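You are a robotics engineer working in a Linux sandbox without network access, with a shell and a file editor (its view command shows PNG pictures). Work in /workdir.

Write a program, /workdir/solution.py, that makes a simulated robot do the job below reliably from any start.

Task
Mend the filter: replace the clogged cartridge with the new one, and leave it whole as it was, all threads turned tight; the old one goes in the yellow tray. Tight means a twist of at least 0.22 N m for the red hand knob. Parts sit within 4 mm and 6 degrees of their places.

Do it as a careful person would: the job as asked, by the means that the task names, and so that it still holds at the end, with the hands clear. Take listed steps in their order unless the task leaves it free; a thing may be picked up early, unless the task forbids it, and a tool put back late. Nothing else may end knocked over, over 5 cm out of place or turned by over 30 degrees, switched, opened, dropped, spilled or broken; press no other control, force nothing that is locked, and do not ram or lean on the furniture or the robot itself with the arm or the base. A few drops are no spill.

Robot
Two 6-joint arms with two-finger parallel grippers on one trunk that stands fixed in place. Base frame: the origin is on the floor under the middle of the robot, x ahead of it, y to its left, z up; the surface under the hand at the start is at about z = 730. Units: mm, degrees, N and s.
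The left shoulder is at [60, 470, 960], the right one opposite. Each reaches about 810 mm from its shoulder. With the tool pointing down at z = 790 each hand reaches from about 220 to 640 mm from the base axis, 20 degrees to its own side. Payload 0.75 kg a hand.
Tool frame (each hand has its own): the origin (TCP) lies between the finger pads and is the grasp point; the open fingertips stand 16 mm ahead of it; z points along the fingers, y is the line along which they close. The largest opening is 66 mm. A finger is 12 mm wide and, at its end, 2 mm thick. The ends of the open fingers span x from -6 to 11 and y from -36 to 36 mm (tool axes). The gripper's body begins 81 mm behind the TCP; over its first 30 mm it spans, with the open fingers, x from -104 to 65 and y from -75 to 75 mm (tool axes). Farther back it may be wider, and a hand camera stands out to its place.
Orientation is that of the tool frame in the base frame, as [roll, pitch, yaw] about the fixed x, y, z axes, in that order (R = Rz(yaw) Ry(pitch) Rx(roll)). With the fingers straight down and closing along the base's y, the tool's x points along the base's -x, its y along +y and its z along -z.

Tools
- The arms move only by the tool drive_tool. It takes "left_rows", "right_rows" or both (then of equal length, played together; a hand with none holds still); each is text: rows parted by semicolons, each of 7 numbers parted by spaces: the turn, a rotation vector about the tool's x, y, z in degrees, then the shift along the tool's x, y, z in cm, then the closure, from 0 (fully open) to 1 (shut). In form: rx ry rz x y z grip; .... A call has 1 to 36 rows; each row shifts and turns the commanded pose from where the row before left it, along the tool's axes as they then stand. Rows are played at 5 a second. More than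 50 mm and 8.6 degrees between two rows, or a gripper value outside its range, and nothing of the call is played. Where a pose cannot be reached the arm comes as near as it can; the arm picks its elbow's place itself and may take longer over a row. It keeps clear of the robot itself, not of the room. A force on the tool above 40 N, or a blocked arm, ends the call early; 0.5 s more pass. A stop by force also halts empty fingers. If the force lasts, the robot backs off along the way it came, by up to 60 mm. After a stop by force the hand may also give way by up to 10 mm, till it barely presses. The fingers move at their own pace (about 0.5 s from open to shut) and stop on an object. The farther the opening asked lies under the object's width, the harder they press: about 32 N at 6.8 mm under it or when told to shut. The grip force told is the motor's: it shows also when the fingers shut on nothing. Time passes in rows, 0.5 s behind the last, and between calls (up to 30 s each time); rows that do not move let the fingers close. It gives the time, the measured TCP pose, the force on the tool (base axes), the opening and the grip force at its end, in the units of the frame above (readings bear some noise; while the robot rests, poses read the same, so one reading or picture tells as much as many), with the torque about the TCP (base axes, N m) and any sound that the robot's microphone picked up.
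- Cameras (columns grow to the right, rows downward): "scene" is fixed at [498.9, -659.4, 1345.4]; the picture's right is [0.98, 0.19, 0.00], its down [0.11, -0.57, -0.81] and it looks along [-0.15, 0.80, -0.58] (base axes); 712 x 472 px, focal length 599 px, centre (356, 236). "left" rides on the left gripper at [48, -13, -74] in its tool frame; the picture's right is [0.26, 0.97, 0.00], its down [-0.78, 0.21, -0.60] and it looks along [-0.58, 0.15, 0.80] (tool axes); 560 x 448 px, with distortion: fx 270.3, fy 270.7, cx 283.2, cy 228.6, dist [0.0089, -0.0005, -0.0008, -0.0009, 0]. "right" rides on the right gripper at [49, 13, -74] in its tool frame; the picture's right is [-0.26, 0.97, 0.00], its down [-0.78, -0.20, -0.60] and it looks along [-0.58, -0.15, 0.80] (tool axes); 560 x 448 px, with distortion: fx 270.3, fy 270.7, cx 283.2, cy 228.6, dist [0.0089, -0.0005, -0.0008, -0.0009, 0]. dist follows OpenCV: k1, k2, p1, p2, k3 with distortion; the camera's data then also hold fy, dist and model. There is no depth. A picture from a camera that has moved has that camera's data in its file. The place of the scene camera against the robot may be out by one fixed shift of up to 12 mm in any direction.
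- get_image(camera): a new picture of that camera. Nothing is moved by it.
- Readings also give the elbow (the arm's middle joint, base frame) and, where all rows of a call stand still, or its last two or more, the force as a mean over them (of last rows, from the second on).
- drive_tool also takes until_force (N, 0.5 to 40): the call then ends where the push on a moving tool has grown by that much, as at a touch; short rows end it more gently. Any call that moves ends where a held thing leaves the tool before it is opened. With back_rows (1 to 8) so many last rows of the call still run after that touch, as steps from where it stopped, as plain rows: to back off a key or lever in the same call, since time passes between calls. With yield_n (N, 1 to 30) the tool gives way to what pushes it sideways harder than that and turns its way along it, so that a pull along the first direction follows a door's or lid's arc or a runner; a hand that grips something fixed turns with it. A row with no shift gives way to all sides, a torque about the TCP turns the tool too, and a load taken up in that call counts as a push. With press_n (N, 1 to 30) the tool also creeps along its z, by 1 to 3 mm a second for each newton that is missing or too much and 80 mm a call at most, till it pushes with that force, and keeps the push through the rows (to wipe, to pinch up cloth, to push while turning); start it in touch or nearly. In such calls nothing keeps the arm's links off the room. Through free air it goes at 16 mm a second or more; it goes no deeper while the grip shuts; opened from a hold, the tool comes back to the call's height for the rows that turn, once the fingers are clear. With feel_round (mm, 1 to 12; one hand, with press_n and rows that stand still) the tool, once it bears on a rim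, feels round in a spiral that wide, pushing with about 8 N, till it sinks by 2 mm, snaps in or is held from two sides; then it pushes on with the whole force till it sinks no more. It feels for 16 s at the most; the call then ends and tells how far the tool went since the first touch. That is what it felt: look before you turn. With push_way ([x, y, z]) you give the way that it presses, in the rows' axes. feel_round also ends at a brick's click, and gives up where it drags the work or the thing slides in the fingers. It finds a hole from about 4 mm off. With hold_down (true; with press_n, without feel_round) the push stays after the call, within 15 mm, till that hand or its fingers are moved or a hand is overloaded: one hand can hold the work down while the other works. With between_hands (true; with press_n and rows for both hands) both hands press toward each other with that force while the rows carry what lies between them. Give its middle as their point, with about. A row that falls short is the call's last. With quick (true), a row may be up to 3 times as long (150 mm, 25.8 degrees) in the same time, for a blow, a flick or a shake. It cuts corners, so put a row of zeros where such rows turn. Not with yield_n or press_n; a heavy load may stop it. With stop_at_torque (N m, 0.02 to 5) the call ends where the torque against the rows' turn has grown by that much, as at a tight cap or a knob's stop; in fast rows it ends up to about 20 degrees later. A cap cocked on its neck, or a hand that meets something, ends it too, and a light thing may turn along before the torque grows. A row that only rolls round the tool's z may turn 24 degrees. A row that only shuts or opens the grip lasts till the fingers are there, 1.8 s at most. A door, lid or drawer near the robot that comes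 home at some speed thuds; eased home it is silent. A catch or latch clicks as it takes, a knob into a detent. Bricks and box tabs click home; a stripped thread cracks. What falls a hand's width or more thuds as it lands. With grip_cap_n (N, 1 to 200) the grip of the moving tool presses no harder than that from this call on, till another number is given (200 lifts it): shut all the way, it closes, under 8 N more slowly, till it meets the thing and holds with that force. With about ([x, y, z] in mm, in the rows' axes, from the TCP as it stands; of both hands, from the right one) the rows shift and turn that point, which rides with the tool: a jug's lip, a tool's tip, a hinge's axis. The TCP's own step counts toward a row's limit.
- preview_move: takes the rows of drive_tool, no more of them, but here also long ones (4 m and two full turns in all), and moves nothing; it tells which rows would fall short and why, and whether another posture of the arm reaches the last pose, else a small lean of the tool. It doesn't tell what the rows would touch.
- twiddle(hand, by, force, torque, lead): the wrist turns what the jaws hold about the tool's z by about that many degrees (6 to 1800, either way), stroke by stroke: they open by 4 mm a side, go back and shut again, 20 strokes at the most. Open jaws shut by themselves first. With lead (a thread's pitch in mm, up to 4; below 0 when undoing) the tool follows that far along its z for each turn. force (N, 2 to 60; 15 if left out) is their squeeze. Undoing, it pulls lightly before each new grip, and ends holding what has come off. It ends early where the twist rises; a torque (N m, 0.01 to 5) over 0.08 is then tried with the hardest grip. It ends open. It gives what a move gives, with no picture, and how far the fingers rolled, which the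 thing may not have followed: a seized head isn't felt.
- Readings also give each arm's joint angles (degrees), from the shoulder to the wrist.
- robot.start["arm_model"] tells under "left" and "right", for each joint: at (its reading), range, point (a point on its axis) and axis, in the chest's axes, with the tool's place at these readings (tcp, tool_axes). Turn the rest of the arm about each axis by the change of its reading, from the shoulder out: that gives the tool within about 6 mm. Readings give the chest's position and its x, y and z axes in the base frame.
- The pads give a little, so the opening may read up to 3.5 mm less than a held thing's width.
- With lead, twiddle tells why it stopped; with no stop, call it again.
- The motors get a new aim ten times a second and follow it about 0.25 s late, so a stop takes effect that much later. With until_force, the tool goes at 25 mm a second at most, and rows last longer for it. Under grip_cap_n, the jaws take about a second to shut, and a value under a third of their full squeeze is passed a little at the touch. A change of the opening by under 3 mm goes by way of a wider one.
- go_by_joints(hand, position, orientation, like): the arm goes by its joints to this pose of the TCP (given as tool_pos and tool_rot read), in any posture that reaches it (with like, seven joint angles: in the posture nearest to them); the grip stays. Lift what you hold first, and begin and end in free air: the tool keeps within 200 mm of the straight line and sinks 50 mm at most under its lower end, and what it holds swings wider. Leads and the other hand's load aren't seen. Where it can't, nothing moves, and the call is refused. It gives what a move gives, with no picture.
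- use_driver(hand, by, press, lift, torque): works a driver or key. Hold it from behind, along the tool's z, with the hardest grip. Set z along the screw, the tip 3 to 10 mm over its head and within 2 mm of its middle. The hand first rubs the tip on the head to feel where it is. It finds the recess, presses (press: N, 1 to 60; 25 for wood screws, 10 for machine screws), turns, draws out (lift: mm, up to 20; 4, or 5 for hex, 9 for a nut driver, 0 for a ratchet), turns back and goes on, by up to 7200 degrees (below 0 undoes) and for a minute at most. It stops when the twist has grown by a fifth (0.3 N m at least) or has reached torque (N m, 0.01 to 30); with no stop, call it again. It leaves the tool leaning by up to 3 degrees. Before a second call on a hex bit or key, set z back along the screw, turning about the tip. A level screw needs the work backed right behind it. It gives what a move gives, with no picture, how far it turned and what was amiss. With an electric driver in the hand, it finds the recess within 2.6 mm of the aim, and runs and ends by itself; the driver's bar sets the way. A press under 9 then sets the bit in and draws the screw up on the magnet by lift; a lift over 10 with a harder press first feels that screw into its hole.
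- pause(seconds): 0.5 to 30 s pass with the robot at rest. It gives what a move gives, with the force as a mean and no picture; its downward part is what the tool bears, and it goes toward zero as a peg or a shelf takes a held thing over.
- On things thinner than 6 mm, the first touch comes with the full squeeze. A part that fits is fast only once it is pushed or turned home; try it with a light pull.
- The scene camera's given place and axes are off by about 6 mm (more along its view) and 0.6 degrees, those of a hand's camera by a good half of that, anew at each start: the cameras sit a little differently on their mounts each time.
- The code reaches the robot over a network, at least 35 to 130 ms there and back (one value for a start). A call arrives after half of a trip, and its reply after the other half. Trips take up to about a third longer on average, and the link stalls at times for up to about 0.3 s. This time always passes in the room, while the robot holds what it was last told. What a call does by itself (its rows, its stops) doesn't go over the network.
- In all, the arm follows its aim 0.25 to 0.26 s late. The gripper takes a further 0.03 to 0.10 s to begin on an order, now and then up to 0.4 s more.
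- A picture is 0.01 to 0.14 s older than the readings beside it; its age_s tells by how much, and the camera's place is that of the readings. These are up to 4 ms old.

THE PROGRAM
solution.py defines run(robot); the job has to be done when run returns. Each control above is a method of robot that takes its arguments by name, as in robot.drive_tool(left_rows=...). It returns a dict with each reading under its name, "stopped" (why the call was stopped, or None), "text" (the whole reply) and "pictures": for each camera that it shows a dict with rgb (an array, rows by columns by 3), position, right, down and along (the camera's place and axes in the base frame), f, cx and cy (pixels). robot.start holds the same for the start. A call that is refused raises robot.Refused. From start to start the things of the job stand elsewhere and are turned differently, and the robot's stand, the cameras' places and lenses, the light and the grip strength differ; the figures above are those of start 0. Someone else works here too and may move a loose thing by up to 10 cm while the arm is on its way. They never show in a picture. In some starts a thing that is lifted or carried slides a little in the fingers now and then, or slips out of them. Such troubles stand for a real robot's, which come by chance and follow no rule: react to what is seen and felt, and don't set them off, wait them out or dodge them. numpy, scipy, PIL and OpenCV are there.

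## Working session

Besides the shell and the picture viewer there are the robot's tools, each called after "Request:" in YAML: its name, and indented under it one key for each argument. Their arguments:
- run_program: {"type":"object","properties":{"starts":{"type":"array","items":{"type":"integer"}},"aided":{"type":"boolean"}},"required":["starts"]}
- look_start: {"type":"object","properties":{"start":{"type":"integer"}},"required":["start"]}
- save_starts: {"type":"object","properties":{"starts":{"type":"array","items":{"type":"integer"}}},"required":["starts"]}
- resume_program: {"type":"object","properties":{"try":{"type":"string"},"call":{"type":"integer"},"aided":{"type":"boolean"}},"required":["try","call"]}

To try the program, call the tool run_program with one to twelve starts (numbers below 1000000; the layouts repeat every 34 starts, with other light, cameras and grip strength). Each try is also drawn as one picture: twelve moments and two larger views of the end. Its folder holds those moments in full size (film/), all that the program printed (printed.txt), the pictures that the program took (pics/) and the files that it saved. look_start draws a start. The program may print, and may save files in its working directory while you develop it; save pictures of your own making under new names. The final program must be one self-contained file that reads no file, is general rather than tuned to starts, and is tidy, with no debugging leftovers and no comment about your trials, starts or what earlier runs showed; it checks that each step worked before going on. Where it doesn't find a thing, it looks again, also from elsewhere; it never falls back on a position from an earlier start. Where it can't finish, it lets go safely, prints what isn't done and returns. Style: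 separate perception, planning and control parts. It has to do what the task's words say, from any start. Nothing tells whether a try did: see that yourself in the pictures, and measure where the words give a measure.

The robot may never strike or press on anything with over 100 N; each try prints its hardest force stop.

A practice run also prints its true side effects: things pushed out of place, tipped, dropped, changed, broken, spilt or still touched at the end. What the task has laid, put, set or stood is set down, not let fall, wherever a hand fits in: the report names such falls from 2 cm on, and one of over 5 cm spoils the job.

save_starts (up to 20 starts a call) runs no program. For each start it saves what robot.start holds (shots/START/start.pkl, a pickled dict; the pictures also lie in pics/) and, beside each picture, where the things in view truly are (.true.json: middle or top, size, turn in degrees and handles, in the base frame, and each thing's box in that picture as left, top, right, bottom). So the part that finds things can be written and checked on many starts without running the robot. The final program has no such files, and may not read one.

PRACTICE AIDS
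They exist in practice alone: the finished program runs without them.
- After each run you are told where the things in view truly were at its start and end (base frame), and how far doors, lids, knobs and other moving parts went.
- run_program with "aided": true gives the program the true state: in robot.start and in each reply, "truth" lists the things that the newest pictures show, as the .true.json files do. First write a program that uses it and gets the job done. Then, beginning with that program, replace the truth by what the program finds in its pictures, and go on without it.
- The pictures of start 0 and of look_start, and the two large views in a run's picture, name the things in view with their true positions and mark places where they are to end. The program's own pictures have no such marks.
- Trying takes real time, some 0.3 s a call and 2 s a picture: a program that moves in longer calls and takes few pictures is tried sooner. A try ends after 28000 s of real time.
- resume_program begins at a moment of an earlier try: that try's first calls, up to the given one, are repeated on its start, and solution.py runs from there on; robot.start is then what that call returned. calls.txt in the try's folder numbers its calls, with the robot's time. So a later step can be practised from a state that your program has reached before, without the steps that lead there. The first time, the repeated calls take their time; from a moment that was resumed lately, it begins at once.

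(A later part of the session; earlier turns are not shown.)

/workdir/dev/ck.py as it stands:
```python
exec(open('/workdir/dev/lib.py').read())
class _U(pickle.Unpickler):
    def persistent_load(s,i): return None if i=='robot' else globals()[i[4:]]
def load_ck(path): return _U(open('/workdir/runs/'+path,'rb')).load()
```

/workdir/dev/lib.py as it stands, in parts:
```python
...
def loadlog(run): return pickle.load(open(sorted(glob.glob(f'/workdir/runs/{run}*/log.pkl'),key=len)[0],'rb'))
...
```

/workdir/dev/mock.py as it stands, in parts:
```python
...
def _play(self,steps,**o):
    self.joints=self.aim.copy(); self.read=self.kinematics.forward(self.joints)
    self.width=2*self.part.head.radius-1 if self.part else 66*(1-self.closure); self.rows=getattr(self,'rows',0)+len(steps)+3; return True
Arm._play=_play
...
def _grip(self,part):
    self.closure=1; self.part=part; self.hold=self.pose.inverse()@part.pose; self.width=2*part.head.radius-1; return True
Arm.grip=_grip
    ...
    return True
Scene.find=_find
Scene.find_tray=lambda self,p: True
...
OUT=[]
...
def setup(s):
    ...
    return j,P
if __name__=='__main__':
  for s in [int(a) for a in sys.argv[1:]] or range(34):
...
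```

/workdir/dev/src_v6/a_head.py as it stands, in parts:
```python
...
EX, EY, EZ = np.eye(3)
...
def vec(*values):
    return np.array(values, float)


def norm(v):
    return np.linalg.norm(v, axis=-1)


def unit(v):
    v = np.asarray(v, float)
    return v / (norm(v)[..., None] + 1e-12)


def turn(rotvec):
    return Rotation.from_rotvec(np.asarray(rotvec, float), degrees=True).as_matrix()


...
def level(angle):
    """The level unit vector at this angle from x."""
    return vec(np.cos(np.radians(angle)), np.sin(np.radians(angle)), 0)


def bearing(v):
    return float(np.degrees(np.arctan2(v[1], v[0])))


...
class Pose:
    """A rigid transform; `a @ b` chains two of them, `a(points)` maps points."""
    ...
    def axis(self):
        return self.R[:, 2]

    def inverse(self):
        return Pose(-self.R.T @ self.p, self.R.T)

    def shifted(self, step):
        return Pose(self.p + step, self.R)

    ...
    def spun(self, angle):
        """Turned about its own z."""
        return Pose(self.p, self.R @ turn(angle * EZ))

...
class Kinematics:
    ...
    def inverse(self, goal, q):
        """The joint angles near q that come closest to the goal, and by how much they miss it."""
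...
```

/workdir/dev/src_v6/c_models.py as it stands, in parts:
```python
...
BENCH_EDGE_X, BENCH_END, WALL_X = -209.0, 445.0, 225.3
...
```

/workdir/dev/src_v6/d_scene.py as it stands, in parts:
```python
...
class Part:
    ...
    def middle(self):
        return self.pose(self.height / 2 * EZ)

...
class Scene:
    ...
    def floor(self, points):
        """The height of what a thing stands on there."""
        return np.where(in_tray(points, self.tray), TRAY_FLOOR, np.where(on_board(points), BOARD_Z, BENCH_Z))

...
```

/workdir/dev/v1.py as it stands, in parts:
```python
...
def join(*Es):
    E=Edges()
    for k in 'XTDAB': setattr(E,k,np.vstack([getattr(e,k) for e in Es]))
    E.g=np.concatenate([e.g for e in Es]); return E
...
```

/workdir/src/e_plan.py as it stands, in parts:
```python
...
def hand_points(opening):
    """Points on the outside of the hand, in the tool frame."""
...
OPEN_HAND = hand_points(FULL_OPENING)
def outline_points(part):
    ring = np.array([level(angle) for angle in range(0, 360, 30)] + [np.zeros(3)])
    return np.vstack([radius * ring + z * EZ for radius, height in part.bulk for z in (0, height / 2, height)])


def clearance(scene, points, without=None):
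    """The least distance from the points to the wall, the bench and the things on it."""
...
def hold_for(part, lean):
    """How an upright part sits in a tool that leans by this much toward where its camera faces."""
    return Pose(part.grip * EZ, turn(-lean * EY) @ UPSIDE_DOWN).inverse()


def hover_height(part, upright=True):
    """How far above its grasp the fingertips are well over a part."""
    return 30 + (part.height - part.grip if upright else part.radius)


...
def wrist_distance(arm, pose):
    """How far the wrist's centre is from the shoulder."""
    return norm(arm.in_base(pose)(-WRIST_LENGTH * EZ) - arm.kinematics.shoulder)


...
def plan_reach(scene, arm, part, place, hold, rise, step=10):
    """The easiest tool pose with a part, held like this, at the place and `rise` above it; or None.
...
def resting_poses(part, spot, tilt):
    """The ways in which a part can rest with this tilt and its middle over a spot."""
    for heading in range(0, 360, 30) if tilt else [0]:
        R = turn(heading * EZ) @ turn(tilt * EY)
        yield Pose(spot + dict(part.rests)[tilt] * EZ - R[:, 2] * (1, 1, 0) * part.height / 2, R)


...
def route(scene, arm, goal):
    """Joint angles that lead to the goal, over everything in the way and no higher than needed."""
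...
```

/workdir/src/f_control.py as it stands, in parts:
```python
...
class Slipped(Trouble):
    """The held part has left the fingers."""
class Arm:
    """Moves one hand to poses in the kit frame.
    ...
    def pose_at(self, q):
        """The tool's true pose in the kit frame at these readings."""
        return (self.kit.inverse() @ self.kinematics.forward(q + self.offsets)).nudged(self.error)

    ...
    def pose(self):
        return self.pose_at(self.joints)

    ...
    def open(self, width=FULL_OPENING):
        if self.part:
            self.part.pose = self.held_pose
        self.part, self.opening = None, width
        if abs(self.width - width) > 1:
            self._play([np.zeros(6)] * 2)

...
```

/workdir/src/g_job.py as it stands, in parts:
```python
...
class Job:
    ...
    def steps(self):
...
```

View /workdir/runs/016_start23/film.png

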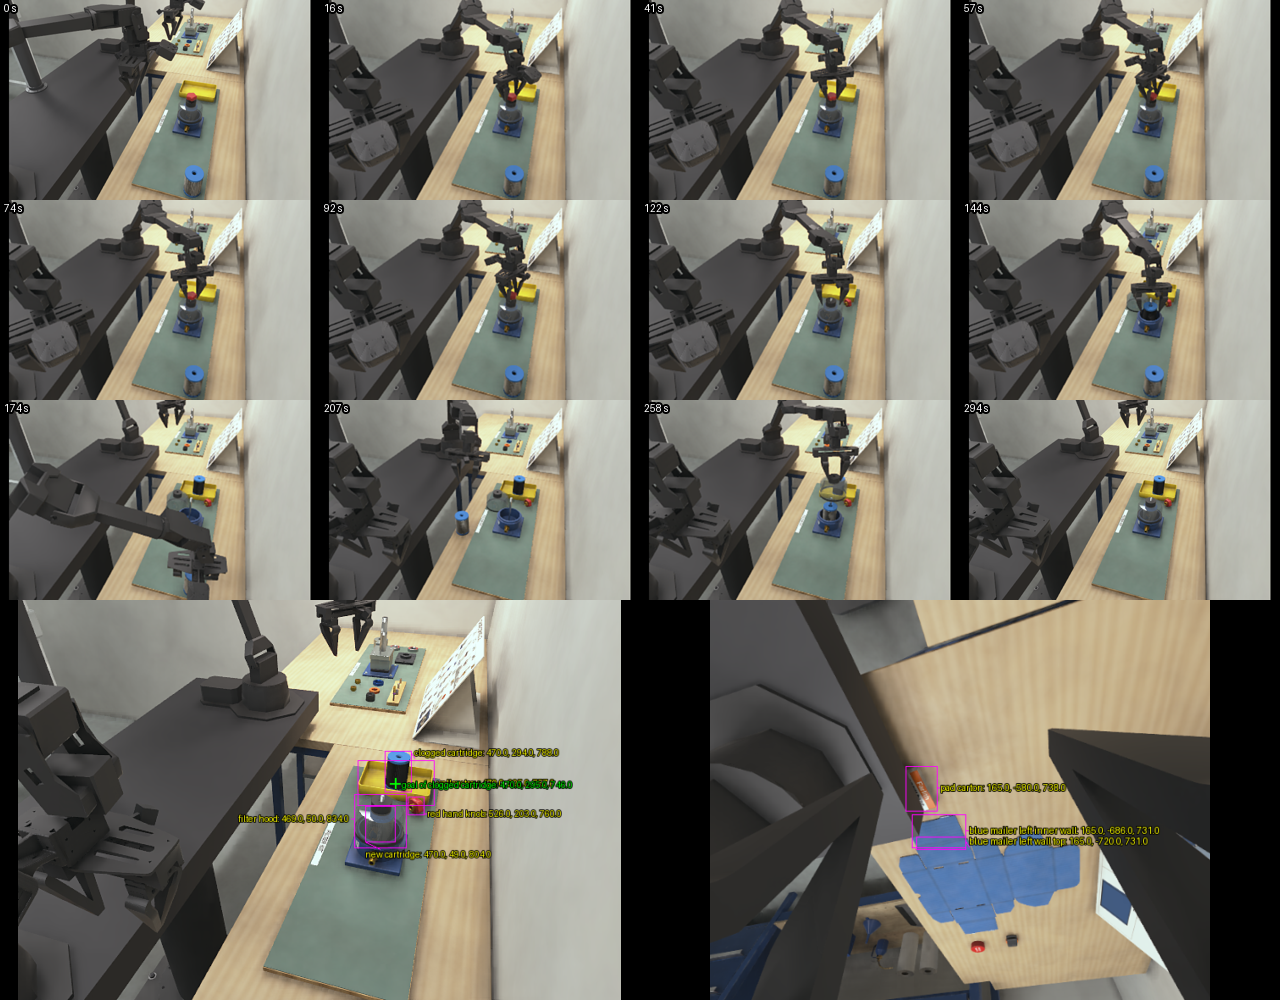

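```bash
cd /workdir; cat > /tmp/a.py <<'EOF'
exec(open('/workdir/dev/ck.py').read())
import time
j=load_ck('016_start17/ck_115.pkl'); s=j.scene; a=j.near; part=s.new
print(a.hold.p,a.hold.axis,a.hold.R[:,1],[(p.name,p.pose.p.round()) for p in s.parts], a.kit.inverse()(a.kinematics.shoulder))
for spot in [(0,-250),(30,-250),(30,-230),(160,-250),(160,-150),(-30,-250)]:
    sp=vec(*spot,0); sp[2]=s.floor(sp)
    print(spot,[ ''.join('x' if plan_reach(s,a,part,pl,h,hover_height(part,False),90) else '.' for pl in resting_poses(part,sp,90)) for h in (a.hold,hold_for(part,55).shifted(8*EZ),hold_for(part,-55),hold_for(part,70),hold_for(part,-70),hold_for(part,90))])
j=load_ck('016_start23/ck_154.pkl'); s=j.scene; a=j.near; part=s.knob
print(part.pose.p,part.pose.axis)
place=part.pose
across = unit(np.cross(EZ, place.axis) + 1e-3 * EY)
place = Pose(place.p, np.column_stack([np.cross(across, place.axis), across, place.axis]))
for lean in range(30,160,10):
    print(lean,[(int(wrist_distance(a,p)),int(clearance(s,p(OPEN_HAND),part)),int(clearance(s,p(hand_points(48)),part))) for sg in (1,-1) for spin in (0,180) for p in [place.spun(spin)@hold_for(part,sg*lean).inverse()] if p.axis[2]<-.2])
EOF
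python3 /tmp/a.py; nproc
```

```text
[-10.45  -0.    -9.11] [0.82 0.   0.57] [ 0.  1. -0.] [('old cartridge', array([ -0., 242., 746.])), ('new cartridge', array([ 122., -264.,  758.])), ('hood', array([  -1., -148.,  743.])), ('knob', array([ -90., -220.,  741.]))] [-355.45 -471.13  960.  ]
(0, -250) ['x.xxxxx.....', 'x.....x.xxxx', '......x.xxxx', 'x..x..x.xxxx', 'x.....x.xxxx', 'x..xx.x.xxxx']
(30, -250) ['x.xxxx......', '......x.xxx.', '......x.xxxx', 'xx.x..x.xxxx', 'x.....x.xxxx', 'xx.xx.x.xxxx']
(30, -230) ['..xxxx......', '........xxx.', '........xxxx', 'x.......xxxx', 'x.......xxxx', 'x...x...xxxx']
(160, -250) ['x.x.......x.', '....x.x.x...', '....xxx.x...', '....x.x.x...', '....xxxxx...', '.....xx.....']
(160, -150) ['..x.........', '........x...', '........x...', '.....x..x...', '.....xxxx...', '............']
(-30, -250) ['x..xxxx....x', 'x....xx..xxx', '.....x...xxx', 'x.x..xx..xxx', 'x....x...xxx', 'x.x..xx.xxxx']
[ 47.82 144.   759.6 ] [ 0.64  0.77 -0.04]
30 [(619, -25, -25), (619, -11, -11)]
40 [(606, -4, -4), (606, -1, -1)]
50 [(594, 0, 1), (594, 0, -1)]
60 [(581, 0, 0), (581, 0, -1)]
70 [(570, 0, 0), (570, 0, 0)]
80 [(560, 0, 0), (560, -1, 0)]
90 [(552, 0, 0), (552, -1, 0)]
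100 [(546, 0, 0), (546, 0, 0)]
110 [(542, -1, 0), (542, -2, -2)]
120 [(540, -1, 0), (540, -12, -12)]
130 [(541, -8, -8), (541, -17, -17)]
140 [(545, -7, -7), (545, -23, -23)]
150 [(550, -18, -18), (550, -28, -28)]
2
```

```bash
cd /workdir; cat > dev/moved.py <<'EOF'
exec(open('/workdir/dev/lib.py').read())
import os
NM={'new cartridge':'new cartridge','clogged cartridge':'old cartridge','filter hood':'hood','red hand knob':'knob','yellow tray':None,'dust filter pot':None}
for run in sorted(os.listdir('/workdir/runs')):
    if run<sys.argv[1]: continue
    try: log,looks=loadlog(run)
    except Exception: continue
    last={}; out=[]
    for i,(n,k,o) in enumerate(log):
        for t in o.get('truth') or []:
            if t['name'] in NM and 'centre' in t:
                c=vec(*t['centre']); nm=t['name']
                if nm in last and norm(c-last[nm][1])>6:
                    j,c0=last[nm]
                    near=min(norm(vec(*e[2][h+'_tool_pos'])-c0) for e in log[j:i+1] for h in ('left','right') if h+'_tool_pos' in e[2] and e[2][h+'_width']<60) if any(h+'_tool_pos' in e[2] and e[2][h+'_width']<60 for e in log[j:i+1] for h in ('left','right')) else 999
                    if near>75: out.append(f"{nm} {j}->{i} {c0}->{c}")
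                last[nm]=(i,c)
    if out: print(run,*out,sep='\n   ')
EOF
python3 dev/moved.py 013 | head -40
```

```text
013_start0
   clogged cartridge 12->13 [ 470. -100.  804.]->[472. -86. 808.]
   dust filter pot 12->13 [ 470. -100.  813.]->[472. -86. 817.]
   dust filter pot 14->15 [472. -86. 817.]->[467. -84. 813.]
013_start4
   clogged cartridge 13->14 [420. -50. 804.]->[428. -57. 808.]
   dust filter pot 13->14 [420. -50. 813.]->[428. -57. 816.]
   clogged cartridge 28->29 [427. -53. 804.]->[430. -59. 810.]
   dust filter pot 28->29 [427. -53. 813.]->[430. -60. 819.]
   clogged cartridge 30->31 [430. -57. 808.]->[429. -52. 804.]
   dust filter pot 30->31 [430. -57. 817.]->[429. -52. 813.]
   clogged cartridge 42->43 [429. -52. 804.]->[427. -56. 810.]
   dust filter pot 42->43 [429. -52. 813.]->[427. -57. 819.]
   clogged cartridge 44->45 [426. -54. 809.]->[426. -48. 804.]
   dust filter pot 44->45 [426. -54. 817.]->[426. -48. 813.]
013_start9
   filter hood 17->18 [422.  -4. 834.]->[427. -16. 834.]
   red hand knob 17->18 [422.  -4. 885.]->[427. -16. 885.]
   filter hood 45->46 [430. -24. 834.]->[434. -34. 834.]
   red hand knob 45->46 [430. -24. 885.]->[434. -34. 885.]
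014_start21
   new cartridge 97->98 [381. -19. 784.]->[443. -98. 784.]
014_start8
   clogged cartridge 102->103 [470.  50. 804.]->[450.  17. 804.]
   dust filter pot 102->103 [470.  50. 813.]->[452.  17. 813.]
014_start9
   red hand knob 78->79 [297.  89. 761.]->[268.  99. 753.]
   red hand knob 79->80 [268.  99. 753.]->[166. 231.  17.]
   red hand knob 80->81 [166. 231.  17.]->[169. 245.  15.]
015_start1
   filter hood 148->149 [ 528. -299.  780.]->[ 470. -251.  780.]
015_start12
   filter hood 128->129 [ 479. -149.  780.]->[ 418. -224.  780.]
015_start8
   red hand knob 84->85 [472.  49. 911.]->[501. 170. 790.]
016_start17
   new cartridge 104->105 [ 580. -155.  757.]->[ 582. -237.  757.]
   new cartridge 105->106 [ 582. -237.  757.]->[ 583. -262.  757.]
016_start30
   new cartridge 96->97 [311.   1. 772.]->[305.  96. 772.]
```

```bash
cd /workdir; cat > dev/mc.py <<'EOF'
"""planning-only Monte Carlo of slips: the arms teleport, vision is the truth"""
exec(open('/workdir/dev/mock.py').read().split("if __name__")[0].replace("self.width=2*self.part.head.radius-1 if self.part else 66*(1-self.closure)","self.width=2*self.part.head.radius-1 if self.part else self.opening"))
import copy,traceback
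def rest_pose(rng,scene,part,at):
    for _ in range(200):
        if part is scene.knob: tilt=rng.choice([0,45,90,180],p=[.2,.25,.4,.15]); d=rng.exponential(40)
        elif part is scene.hood: tilt=rng.choice([0,90],p=[.8,.2]); d=rng.exponential(20)
        else: tilt=rng.choice([0,90],p=[.25,.75]); d=rng.exponential(80 if tilt else 20)
        R=turn(rng.uniform(0,360)*EZ)@turn(tilt*EY)@turn(rng.uniform(-36,36)*EZ*(part is scene.knob))
        mid=at*(1,1,0)+d*level(rng.uniform(0,360)); pose=Pose(mid-R[:,2]*(1,1,0)*part.height/2,R)
        pts=pose(outline_points(part)); fl=scene.floor(pts)
        low=pts[pts[:,2]<pts[:,2].min()+3]
        if len(set(scene.floor(low)))>1 or (tilt and fl.max()>scene.floor(low)[0]+5): continue
        pose=pose.shifted((scene.floor(low)[0]+dict(part.rests)[tilt])*EZ); pts=pose(outline_points(part))
        if mid[0]<BENCH_EDGE_X+10 or abs(mid[1])>430: continue
        pts[:,2]=np.maximum(pts[:,2],fl+3)
        if clearance(scene,pts,part)>0.5: return pose,tilt
    return None,None
_travel=Arm.travel
def travel(self,goal):
    if self.part:
        S['n']-=1
        if S['n']==0:
            path=route(self.scene,self,goal); q=path[S['rng'].integers(len(path))]; part=self.part
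            pose,tilt=rest_pose(S['rng'],self.scene,part,(self.pose_at(q)@self.hold).p)
            if pose:
                self.aim=self.joints=q; self.part=None; part.pose=pose; part.fitted=False
                S['what']=f"{part.name} tilt{tilt} mid{part.middle.round()[:2]} hd{bearing(pose.axis):.0f}"; OUT.append('SLIP')
                raise Slipped('slip')
    _travel(self,goal)
Arm.travel=travel
def trial(seed):
    global S
    rng=np.random.default_rng(seed); s=seed%34; S=dict(rng=rng,n=rng.integers(1,9),what=None); j,P=setup(s); OUT.clear()
    msgs=[]
    def att(*acts):
        try:
            for a in acts: a()
            return True
        except Trouble as e: msgs.append(str(e)); return False
    for name,step in j.steps()[1:]:
        if not (att(step) or any(att(j.recover,step) for _ in range(2))): return j,P,f'FAIL {name}: {msgs[-1]}'
    return j,P,'ok'
if __name__=='__main__':
    seeds=range(*map(int,sys.argv[1].split(':'))) if ':' in sys.argv[1] else map(int,sys.argv[1:])
    for seed in seeds:
        t0=time.time()
        try: j,P,res=trial(seed)
        except Exception: res='CRASH '+traceback.format_exc()[-300:]
        if S['what']: print(seed,P[:2],j.near.side,S['what'],'|',res,'|',' '.join(o.split(' c')[0] for o in OUT[OUT.index('SLIP')+1:][:6]),f'{time.time()-t0:.0f}s',flush=True)
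EOF
export OMP_NUM_THREADS=1; (timeout 500 python3 dev/mc.py 0:400:2 > /tmp/mc0.txt 2>&1 &) ; timeout 500 python3 dev/mc.py 1:400:2 > /tmp/mc1.txt 2>&1; cat /tmp/mc[01].txt | wc -l; grep -h -v '| ok' /tmp/mc[01].txt | cut -c1-190
```

```text
0
```

```bash
cd /workdir; ls shots | head -50 | tr '\n' ' '; export OMP_NUM_THREADS=1; timeout 100 python3 dev/mock.py 5 2>&1 | tail -5 | cut -c1-400
```

```text
0 1 10 1000 103 11 12 13 14 15 16 17 18 19 2 20 21 22 23 24 25 26 27 28 29 3 30 31 32 33 34 35 38 4 41 42 44 5 52 6 61 69 7 72 8 9   File "<string>", line 119, in follow
  File "/workdir/dev/mock.py", line 8, in _play
    self.width=2*self.part.head.radius-1 if self.part else 66*(1-self.closure); self.rows=getattr(self,'rows',0)+len(steps)+3; return True
                                                                 ^^^^^^^^^^^^
AttributeError: 'Arm' object has no attribute 'closure'
```

```bash
cd /workdir; sed -i 's/else 66\*(1-self.closure)/else self.opening/; s/self.closure=1; self.part=part/self.opening=2*part.head.radius-12; self.part=part/' dev/mock.py; sed -i 's/^Scene.find=_find/Scene.find=Scene.follow=_find/' dev/mock.py; export OMP_NUM_THREADS=1; timeout 100 python3 dev/mock.py 5 2>&1 | tail -5 | cut -c1-400;  timeout 100 python3 dev/mc.py 0:6
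```

```text
5 [420.  50.] left l^kno c71 l:kno->(30,130)c43 l^hoo c57 l:hoo->(-80,120)c8 l^old c47 l:old->(0,245)c8 r^new c12 r:new->(-90,-50)c11 l^new c14 l^hoo c8 l^kno c63 1.9s rows 875
0 [ 470. -100.] right knob tilt45 mid[   2. -122.] hd6 | ok | r^kno r:kno->(-90,-110)c31q[-63.  59.  37.] r^kno 7s
1 [ 470. -100.] right hood tilt90 mid[  29. -149.] hd-18 | ok | r^old r:old->(-90,110)c11 l^old l:old->(0,245)c10 r^new r^hoo 12s
2 [420.  50.] left knob tilt45 mid[ 27. 101.] hd33 | ok | l^kno l:kno->(-90,120)c26q[-37.  69. -40.] l^kno 4s
3 [420.  50.] left knob tilt45 mid[-18. 150.] hd-150 | FAIL screw on the knob: the knob is out of reach |  3s
4 [420. -50.] right old cartridge tilt90 mid[ -2. 248.] hd-76 | ok | r^new r^hoo r^kno 10s
```

```bash
cd /workdir; cat > dev/mcrun.sh <<'EOF'
#!/bin/bash
cd /workdir; export OMP_NUM_THREADS=1 OPENBLAS_NUM_THREADS=1
timeout 570 python3 dev/mc.py $1:$2:2 > /tmp/mc0.txt 2>&1 &
timeout 570 python3 dev/mc.py $(($1+1)):$2:2 > /tmp/mc1.txt 2>&1; wait
cat /tmp/mc[01].txt | sed -E 's/.* (left|right) ([a-z]+)( cartridge)? (tilt[0-9]+).*\| (ok|FAIL|CRASH).*/\2 \4 \5/' | sort | uniq -c | tr -s ' ' | tr '\n' ';'; echo
grep -h -v '| ok' /tmp/mc[01].txt | sort -k5,6 | cut -c1-200
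EOF
chmod +x dev/mcrun.sh; dev/mcrun.sh 0 400
```

```text
 24 hood tilt0 ok; 1 hood tilt90 FAIL; 19 hood tilt90 ok; 4 knob tilt0 FAIL; 6 knob tilt0 ok; 6 knob tilt180 FAIL; 6 knob tilt45 FAIL; 16 knob tilt45 ok; 17 knob tilt90 FAIL; 9 knob tilt90 ok; 17 new tilt0 ok; 5 new tilt90 FAIL; 47 new tilt90 ok; 18 old tilt0 ok; 9 old tilt90 FAIL; 25 old tilt90 ok;
138 [420.  50.] left hood tilt90 mid[-51.  85.] hd-26 | FAIL fit the hood: the hood is out of reach |  3s
207 [420.  50.] left knob tilt0 mid[ -2. 102.] hd0 | FAIL screw on the knob: the knob is out of reach | l^hoo l:hoo->(0,390)c7 l^old l:old->(0,245)c8 r^new r:new->(-90,-50)c11 2s
67 [420. 150.] left knob tilt0 mid[ 16. 116.] hd0 | FAIL screw on the knob: the knob is out of reach |  1s
7 [420.  50.] left knob tilt0 mid[-16. 163.] hd0 | FAIL screw on the knob: the knob is out of reach |  4s
94 [420.   0.] right knob tilt0 mid[-101.  -60.] hd0 | FAIL screw on the knob: the knob is out of reach | r^hoo r:hoo->(60,-150)c10 r^old r:old->(-90,10)c11 l^old l:old->(0,245)c8 2s
143 [420.  50.] left knob tilt180 mid[56. 99.] hd-124 | FAIL screw on the knob: the knob is out of reach |  4s
231 [420.  50.] left knob tilt180 mid[ 21. 132.] hd147 | FAIL screw on the knob: the knob is out of reach | l^hoo l:hoo->(-80,120)c8 l^old l:old->(0,245)c8 l^new l^hoo 3s
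251 [420. 100.] left knob tilt180 mid[ 30. 132.] hd134 | FAIL screw on the knob: the knob is out of reach | l^hoo l:hoo->(-80,120)c7 l^old l:old->(0,245)c7 r^new r:new->(-90,-120)c9 2s
30 [470.  50.] left knob tilt180 mid[ 54. 134.] hd85 | FAIL screw on the knob: the knob is out of reach | l^hoo l:hoo->(-80,120)c8 l^old l:old->(0,245)c8 r^new r:new->(-90,-50)c11 2s
89 [470. 100.] left knob tilt180 mid[ 47. 110.] hd90 | FAIL screw on the knob: the knob is out of reach |  2s
100 [420. 150.] left knob tilt45 mid[-77.  80.] hd-48 | FAIL screw on the knob: there is no free place for the knob | l^kno 8s
225 [470. 100.] left knob tilt45 mid[131.  22.] hd-58 | FAIL screw on the knob: the knob is out of reach |  2s
257 [420.  50.] left knob tilt45 mid[105.   6.] hd-164 | FAIL screw on the knob: the knob is out of reach |  3s
277 [420.  50.] left knob tilt45 mid[ -8. 104.] hd14 | FAIL screw on the knob: the knob is out of reach | l^hoo l:hoo->(0,390)c7 l^old l:old->(0,245)c8 r^new r:new->(-90,-50)c11 3s
3 [420.  50.] left knob tilt45 mid[-18. 150.] hd-150 | FAIL screw on the knob: the knob is out of reach |  3s
50 [470.  50.] left knob tilt45 mid[ 75. -89.] hd48 | FAIL screw on the knob: there is no free place for the knob | r^kno 5s
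122 [420. -50.] right knob tilt90 mid[89. 56.] hd97 | FAIL screw on the knob: the knob is out of reach |  3s
132 [470.  50.] left knob tilt90 mid[ 62. 127.] hd-11 | FAIL screw on the knob: the knob is out of reach |  2s
147 [420. -50.] right knob tilt90 mid[ -99. -176.] hd-162 | FAIL screw on the knob: there is no free place for the knob | r^hoo r:hoo->(10,-150)c9 r^old r:old->(-90,110)c22 l^old l:old->(0,245)c9 14s
148 [420.   0.] right knob tilt90 mid[ -30. -128.] hd-119 | FAIL screw on the knob: there is no free place for the knob | r^hoo r:hoo->(60,-160)c10 r^old r:old->(-90,0)c11 l^old l:old->(0,245)c8 13s
157 [470. 100.] left knob tilt90 mid[ -91. -150.] hd82 | FAIL screw on the knob: there is no free place for the knob | l^hoo l:hoo->(-80,120)c8 l^old l:old->(0,245)c8 r^new r:new->(-90,-90)c10 6s
160 [420.  50.] left knob tilt90 mid[ 17. 142.] hd-129 | FAIL screw on the knob: there is no free place for the knob | l^hoo l:hoo->(-80,120)c8 l^old l:old->(0,245)c8 r^new r:new->(-90,-50)c11 7s
167 [420.  50.] left knob tilt90 mid[  3. 157.] hd56 | FAIL screw on the knob: the knob is out of reach |  2s
173 [420.  50.] left knob tilt90 mid[ 12. 104.] hd177 | FAIL screw on the knob: the knob is out of reach |  3s
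174 [420. -50.] right knob tilt90 mid[-100. -227.] hd148 | FAIL screw on the knob: there is no free place for the knob | r^hoo r:hoo->(60,-220)c9 r^old r:old->(-90,110)c22 l^old l:old->(0,245)c9 22s
191 [470. 100.] left knob tilt90 mid[ 29. 129.] hd144 | FAIL screw on the knob: there is no free place for the knob | l^hoo l:hoo->(-80,120)c8 l^old l:old->(0,245)c8 r^new r:new->(-90,-120)c10 6s
200 [470.  50.] left knob tilt90 mid[ 27. 126.] hd64 | FAIL screw on the knob: there is no free place for the knob | l^hoo l:hoo->(-80,120)c8 l^old l:old->(0,245)c8 r^new r:new->(-90,-50)c11 7s
224 [420. -50.] right knob tilt90 mid[163.  39.] hd88 | FAIL screw on the knob: the knob is out of reach |  3s
23 [470.  50.] left knob tilt90 mid[ 36. 125.] hd41 | FAIL screw on the knob: there is no free place for the knob | l^hoo l:hoo->(-80,120)c8 l^old l:old->(0,245)c8 r^new r:new->(-90,-50)c11 7s
252 [420.  50.] left knob tilt90 mid[138. 102.] hd105 | FAIL screw on the knob: there is no free place for the knob | l^kno 5s
293 [470. 100.] left knob tilt90 mid[ 68. 106.] hd85 | FAIL screw on the knob: there is no free place for the knob | l^hoo l:hoo->(-80,120)c8 l^old l:old->(0,245)c8 r^new r:new->(-90,-120)c10 6s
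57 [470.  50.] left knob tilt90 mid[ 56. 162.] hd123 | FAIL screw on the knob: the knob is out of reach | l^hoo l:hoo->(-80,120)c8 l^old l:old->(0,245)c8 r^new r:new->(-90,-50)c11 2s
96 [420. 100.] left knob tilt90 mid[123. -13.] hd-4 | FAIL screw on the knob: the knob is out of reach |  2s
139 [420.  50.] left new cartridge tilt90 mid[ 159. -110.] hd-47 | FAIL fit the new cartridge: the new cartridge is out of reach |  2s
206 [420.  50.] left new cartridge tilt90 mid[ 59. -86.] hd38 | FAIL fit the new cartridge: the new cartridge is out of reach |  2s
281 [420.   0.] right new cartridge tilt90 mid[ -80. -146.] hd65 | FAIL fit the new cartridge: there is no free place for the new cartridge | r^new 3s
64 [470.  50.] left new cartridge tilt90 mid[  65. -137.] hd-39 | FAIL fit the new cartridge: the new cartridge is out of reach |  2s
88 [420. -50.] right new cartridge tilt90 mid[  -0. -128.] hd-112 | FAIL fit the new cartridge: the new cartridge is out of reach |  3s
113 [420. -50.] right old cartridge tilt90 mid[ 28. 124.] hd-159 | FAIL put the old cartridge in the tray: the old cartridge is out of reach |  2s
120 [420. -50.] right old cartridge tilt90 mid[-36. 122.] hd-7 | FAIL put the old cartridge in the tray: there is no free place for the old cartridge | l^old 2s
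126 [420.  50.] left old cartridge tilt90 mid[  55. -168.] hd-148 | FAIL put the old cartridge in the tray: the old cartridge is out of reach |  1s
149 [420. 100.] left old cartridge tilt90 mid[-182.   31.] hd-131 | FAIL put the old cartridge in the tray: the old cartridge is out of reach |  1s
195 [420. -50.] right old cartridge tilt90 mid[176.  49.] hd84 | FAIL put the old cartridge in the tray: the old cartridge is out of reach |  3s
196 [420.   0.] right old cartridge tilt90 mid[-169. -195.] hd-118 | FAIL put the old cartridge in the tray: there is no free place for the old cartridge | r^old 2s
254 [470.  50.] left old cartridge tilt90 mid[88. 92.] hd82 | FAIL put the old cartridge in the tray: the old cartridge is out of reach |  1s
54 [420. -50.] right old cartridge tilt90 mid[-68.  76.] hd-152 | FAIL put the old cartridge in the tray: the old cartridge is out of reach |  2s
6 [420. -50.] right old cartridge tilt90 mid[-72. 135.] hd135 | FAIL put the old cartridge in the tray: the old cartridge is out of reach |  2s
170 [ 470. -100.] right knob tilt180 mid[136. -76.] hd-13 | FAIL screw on the knob: the knob is out of reach |  4s
```

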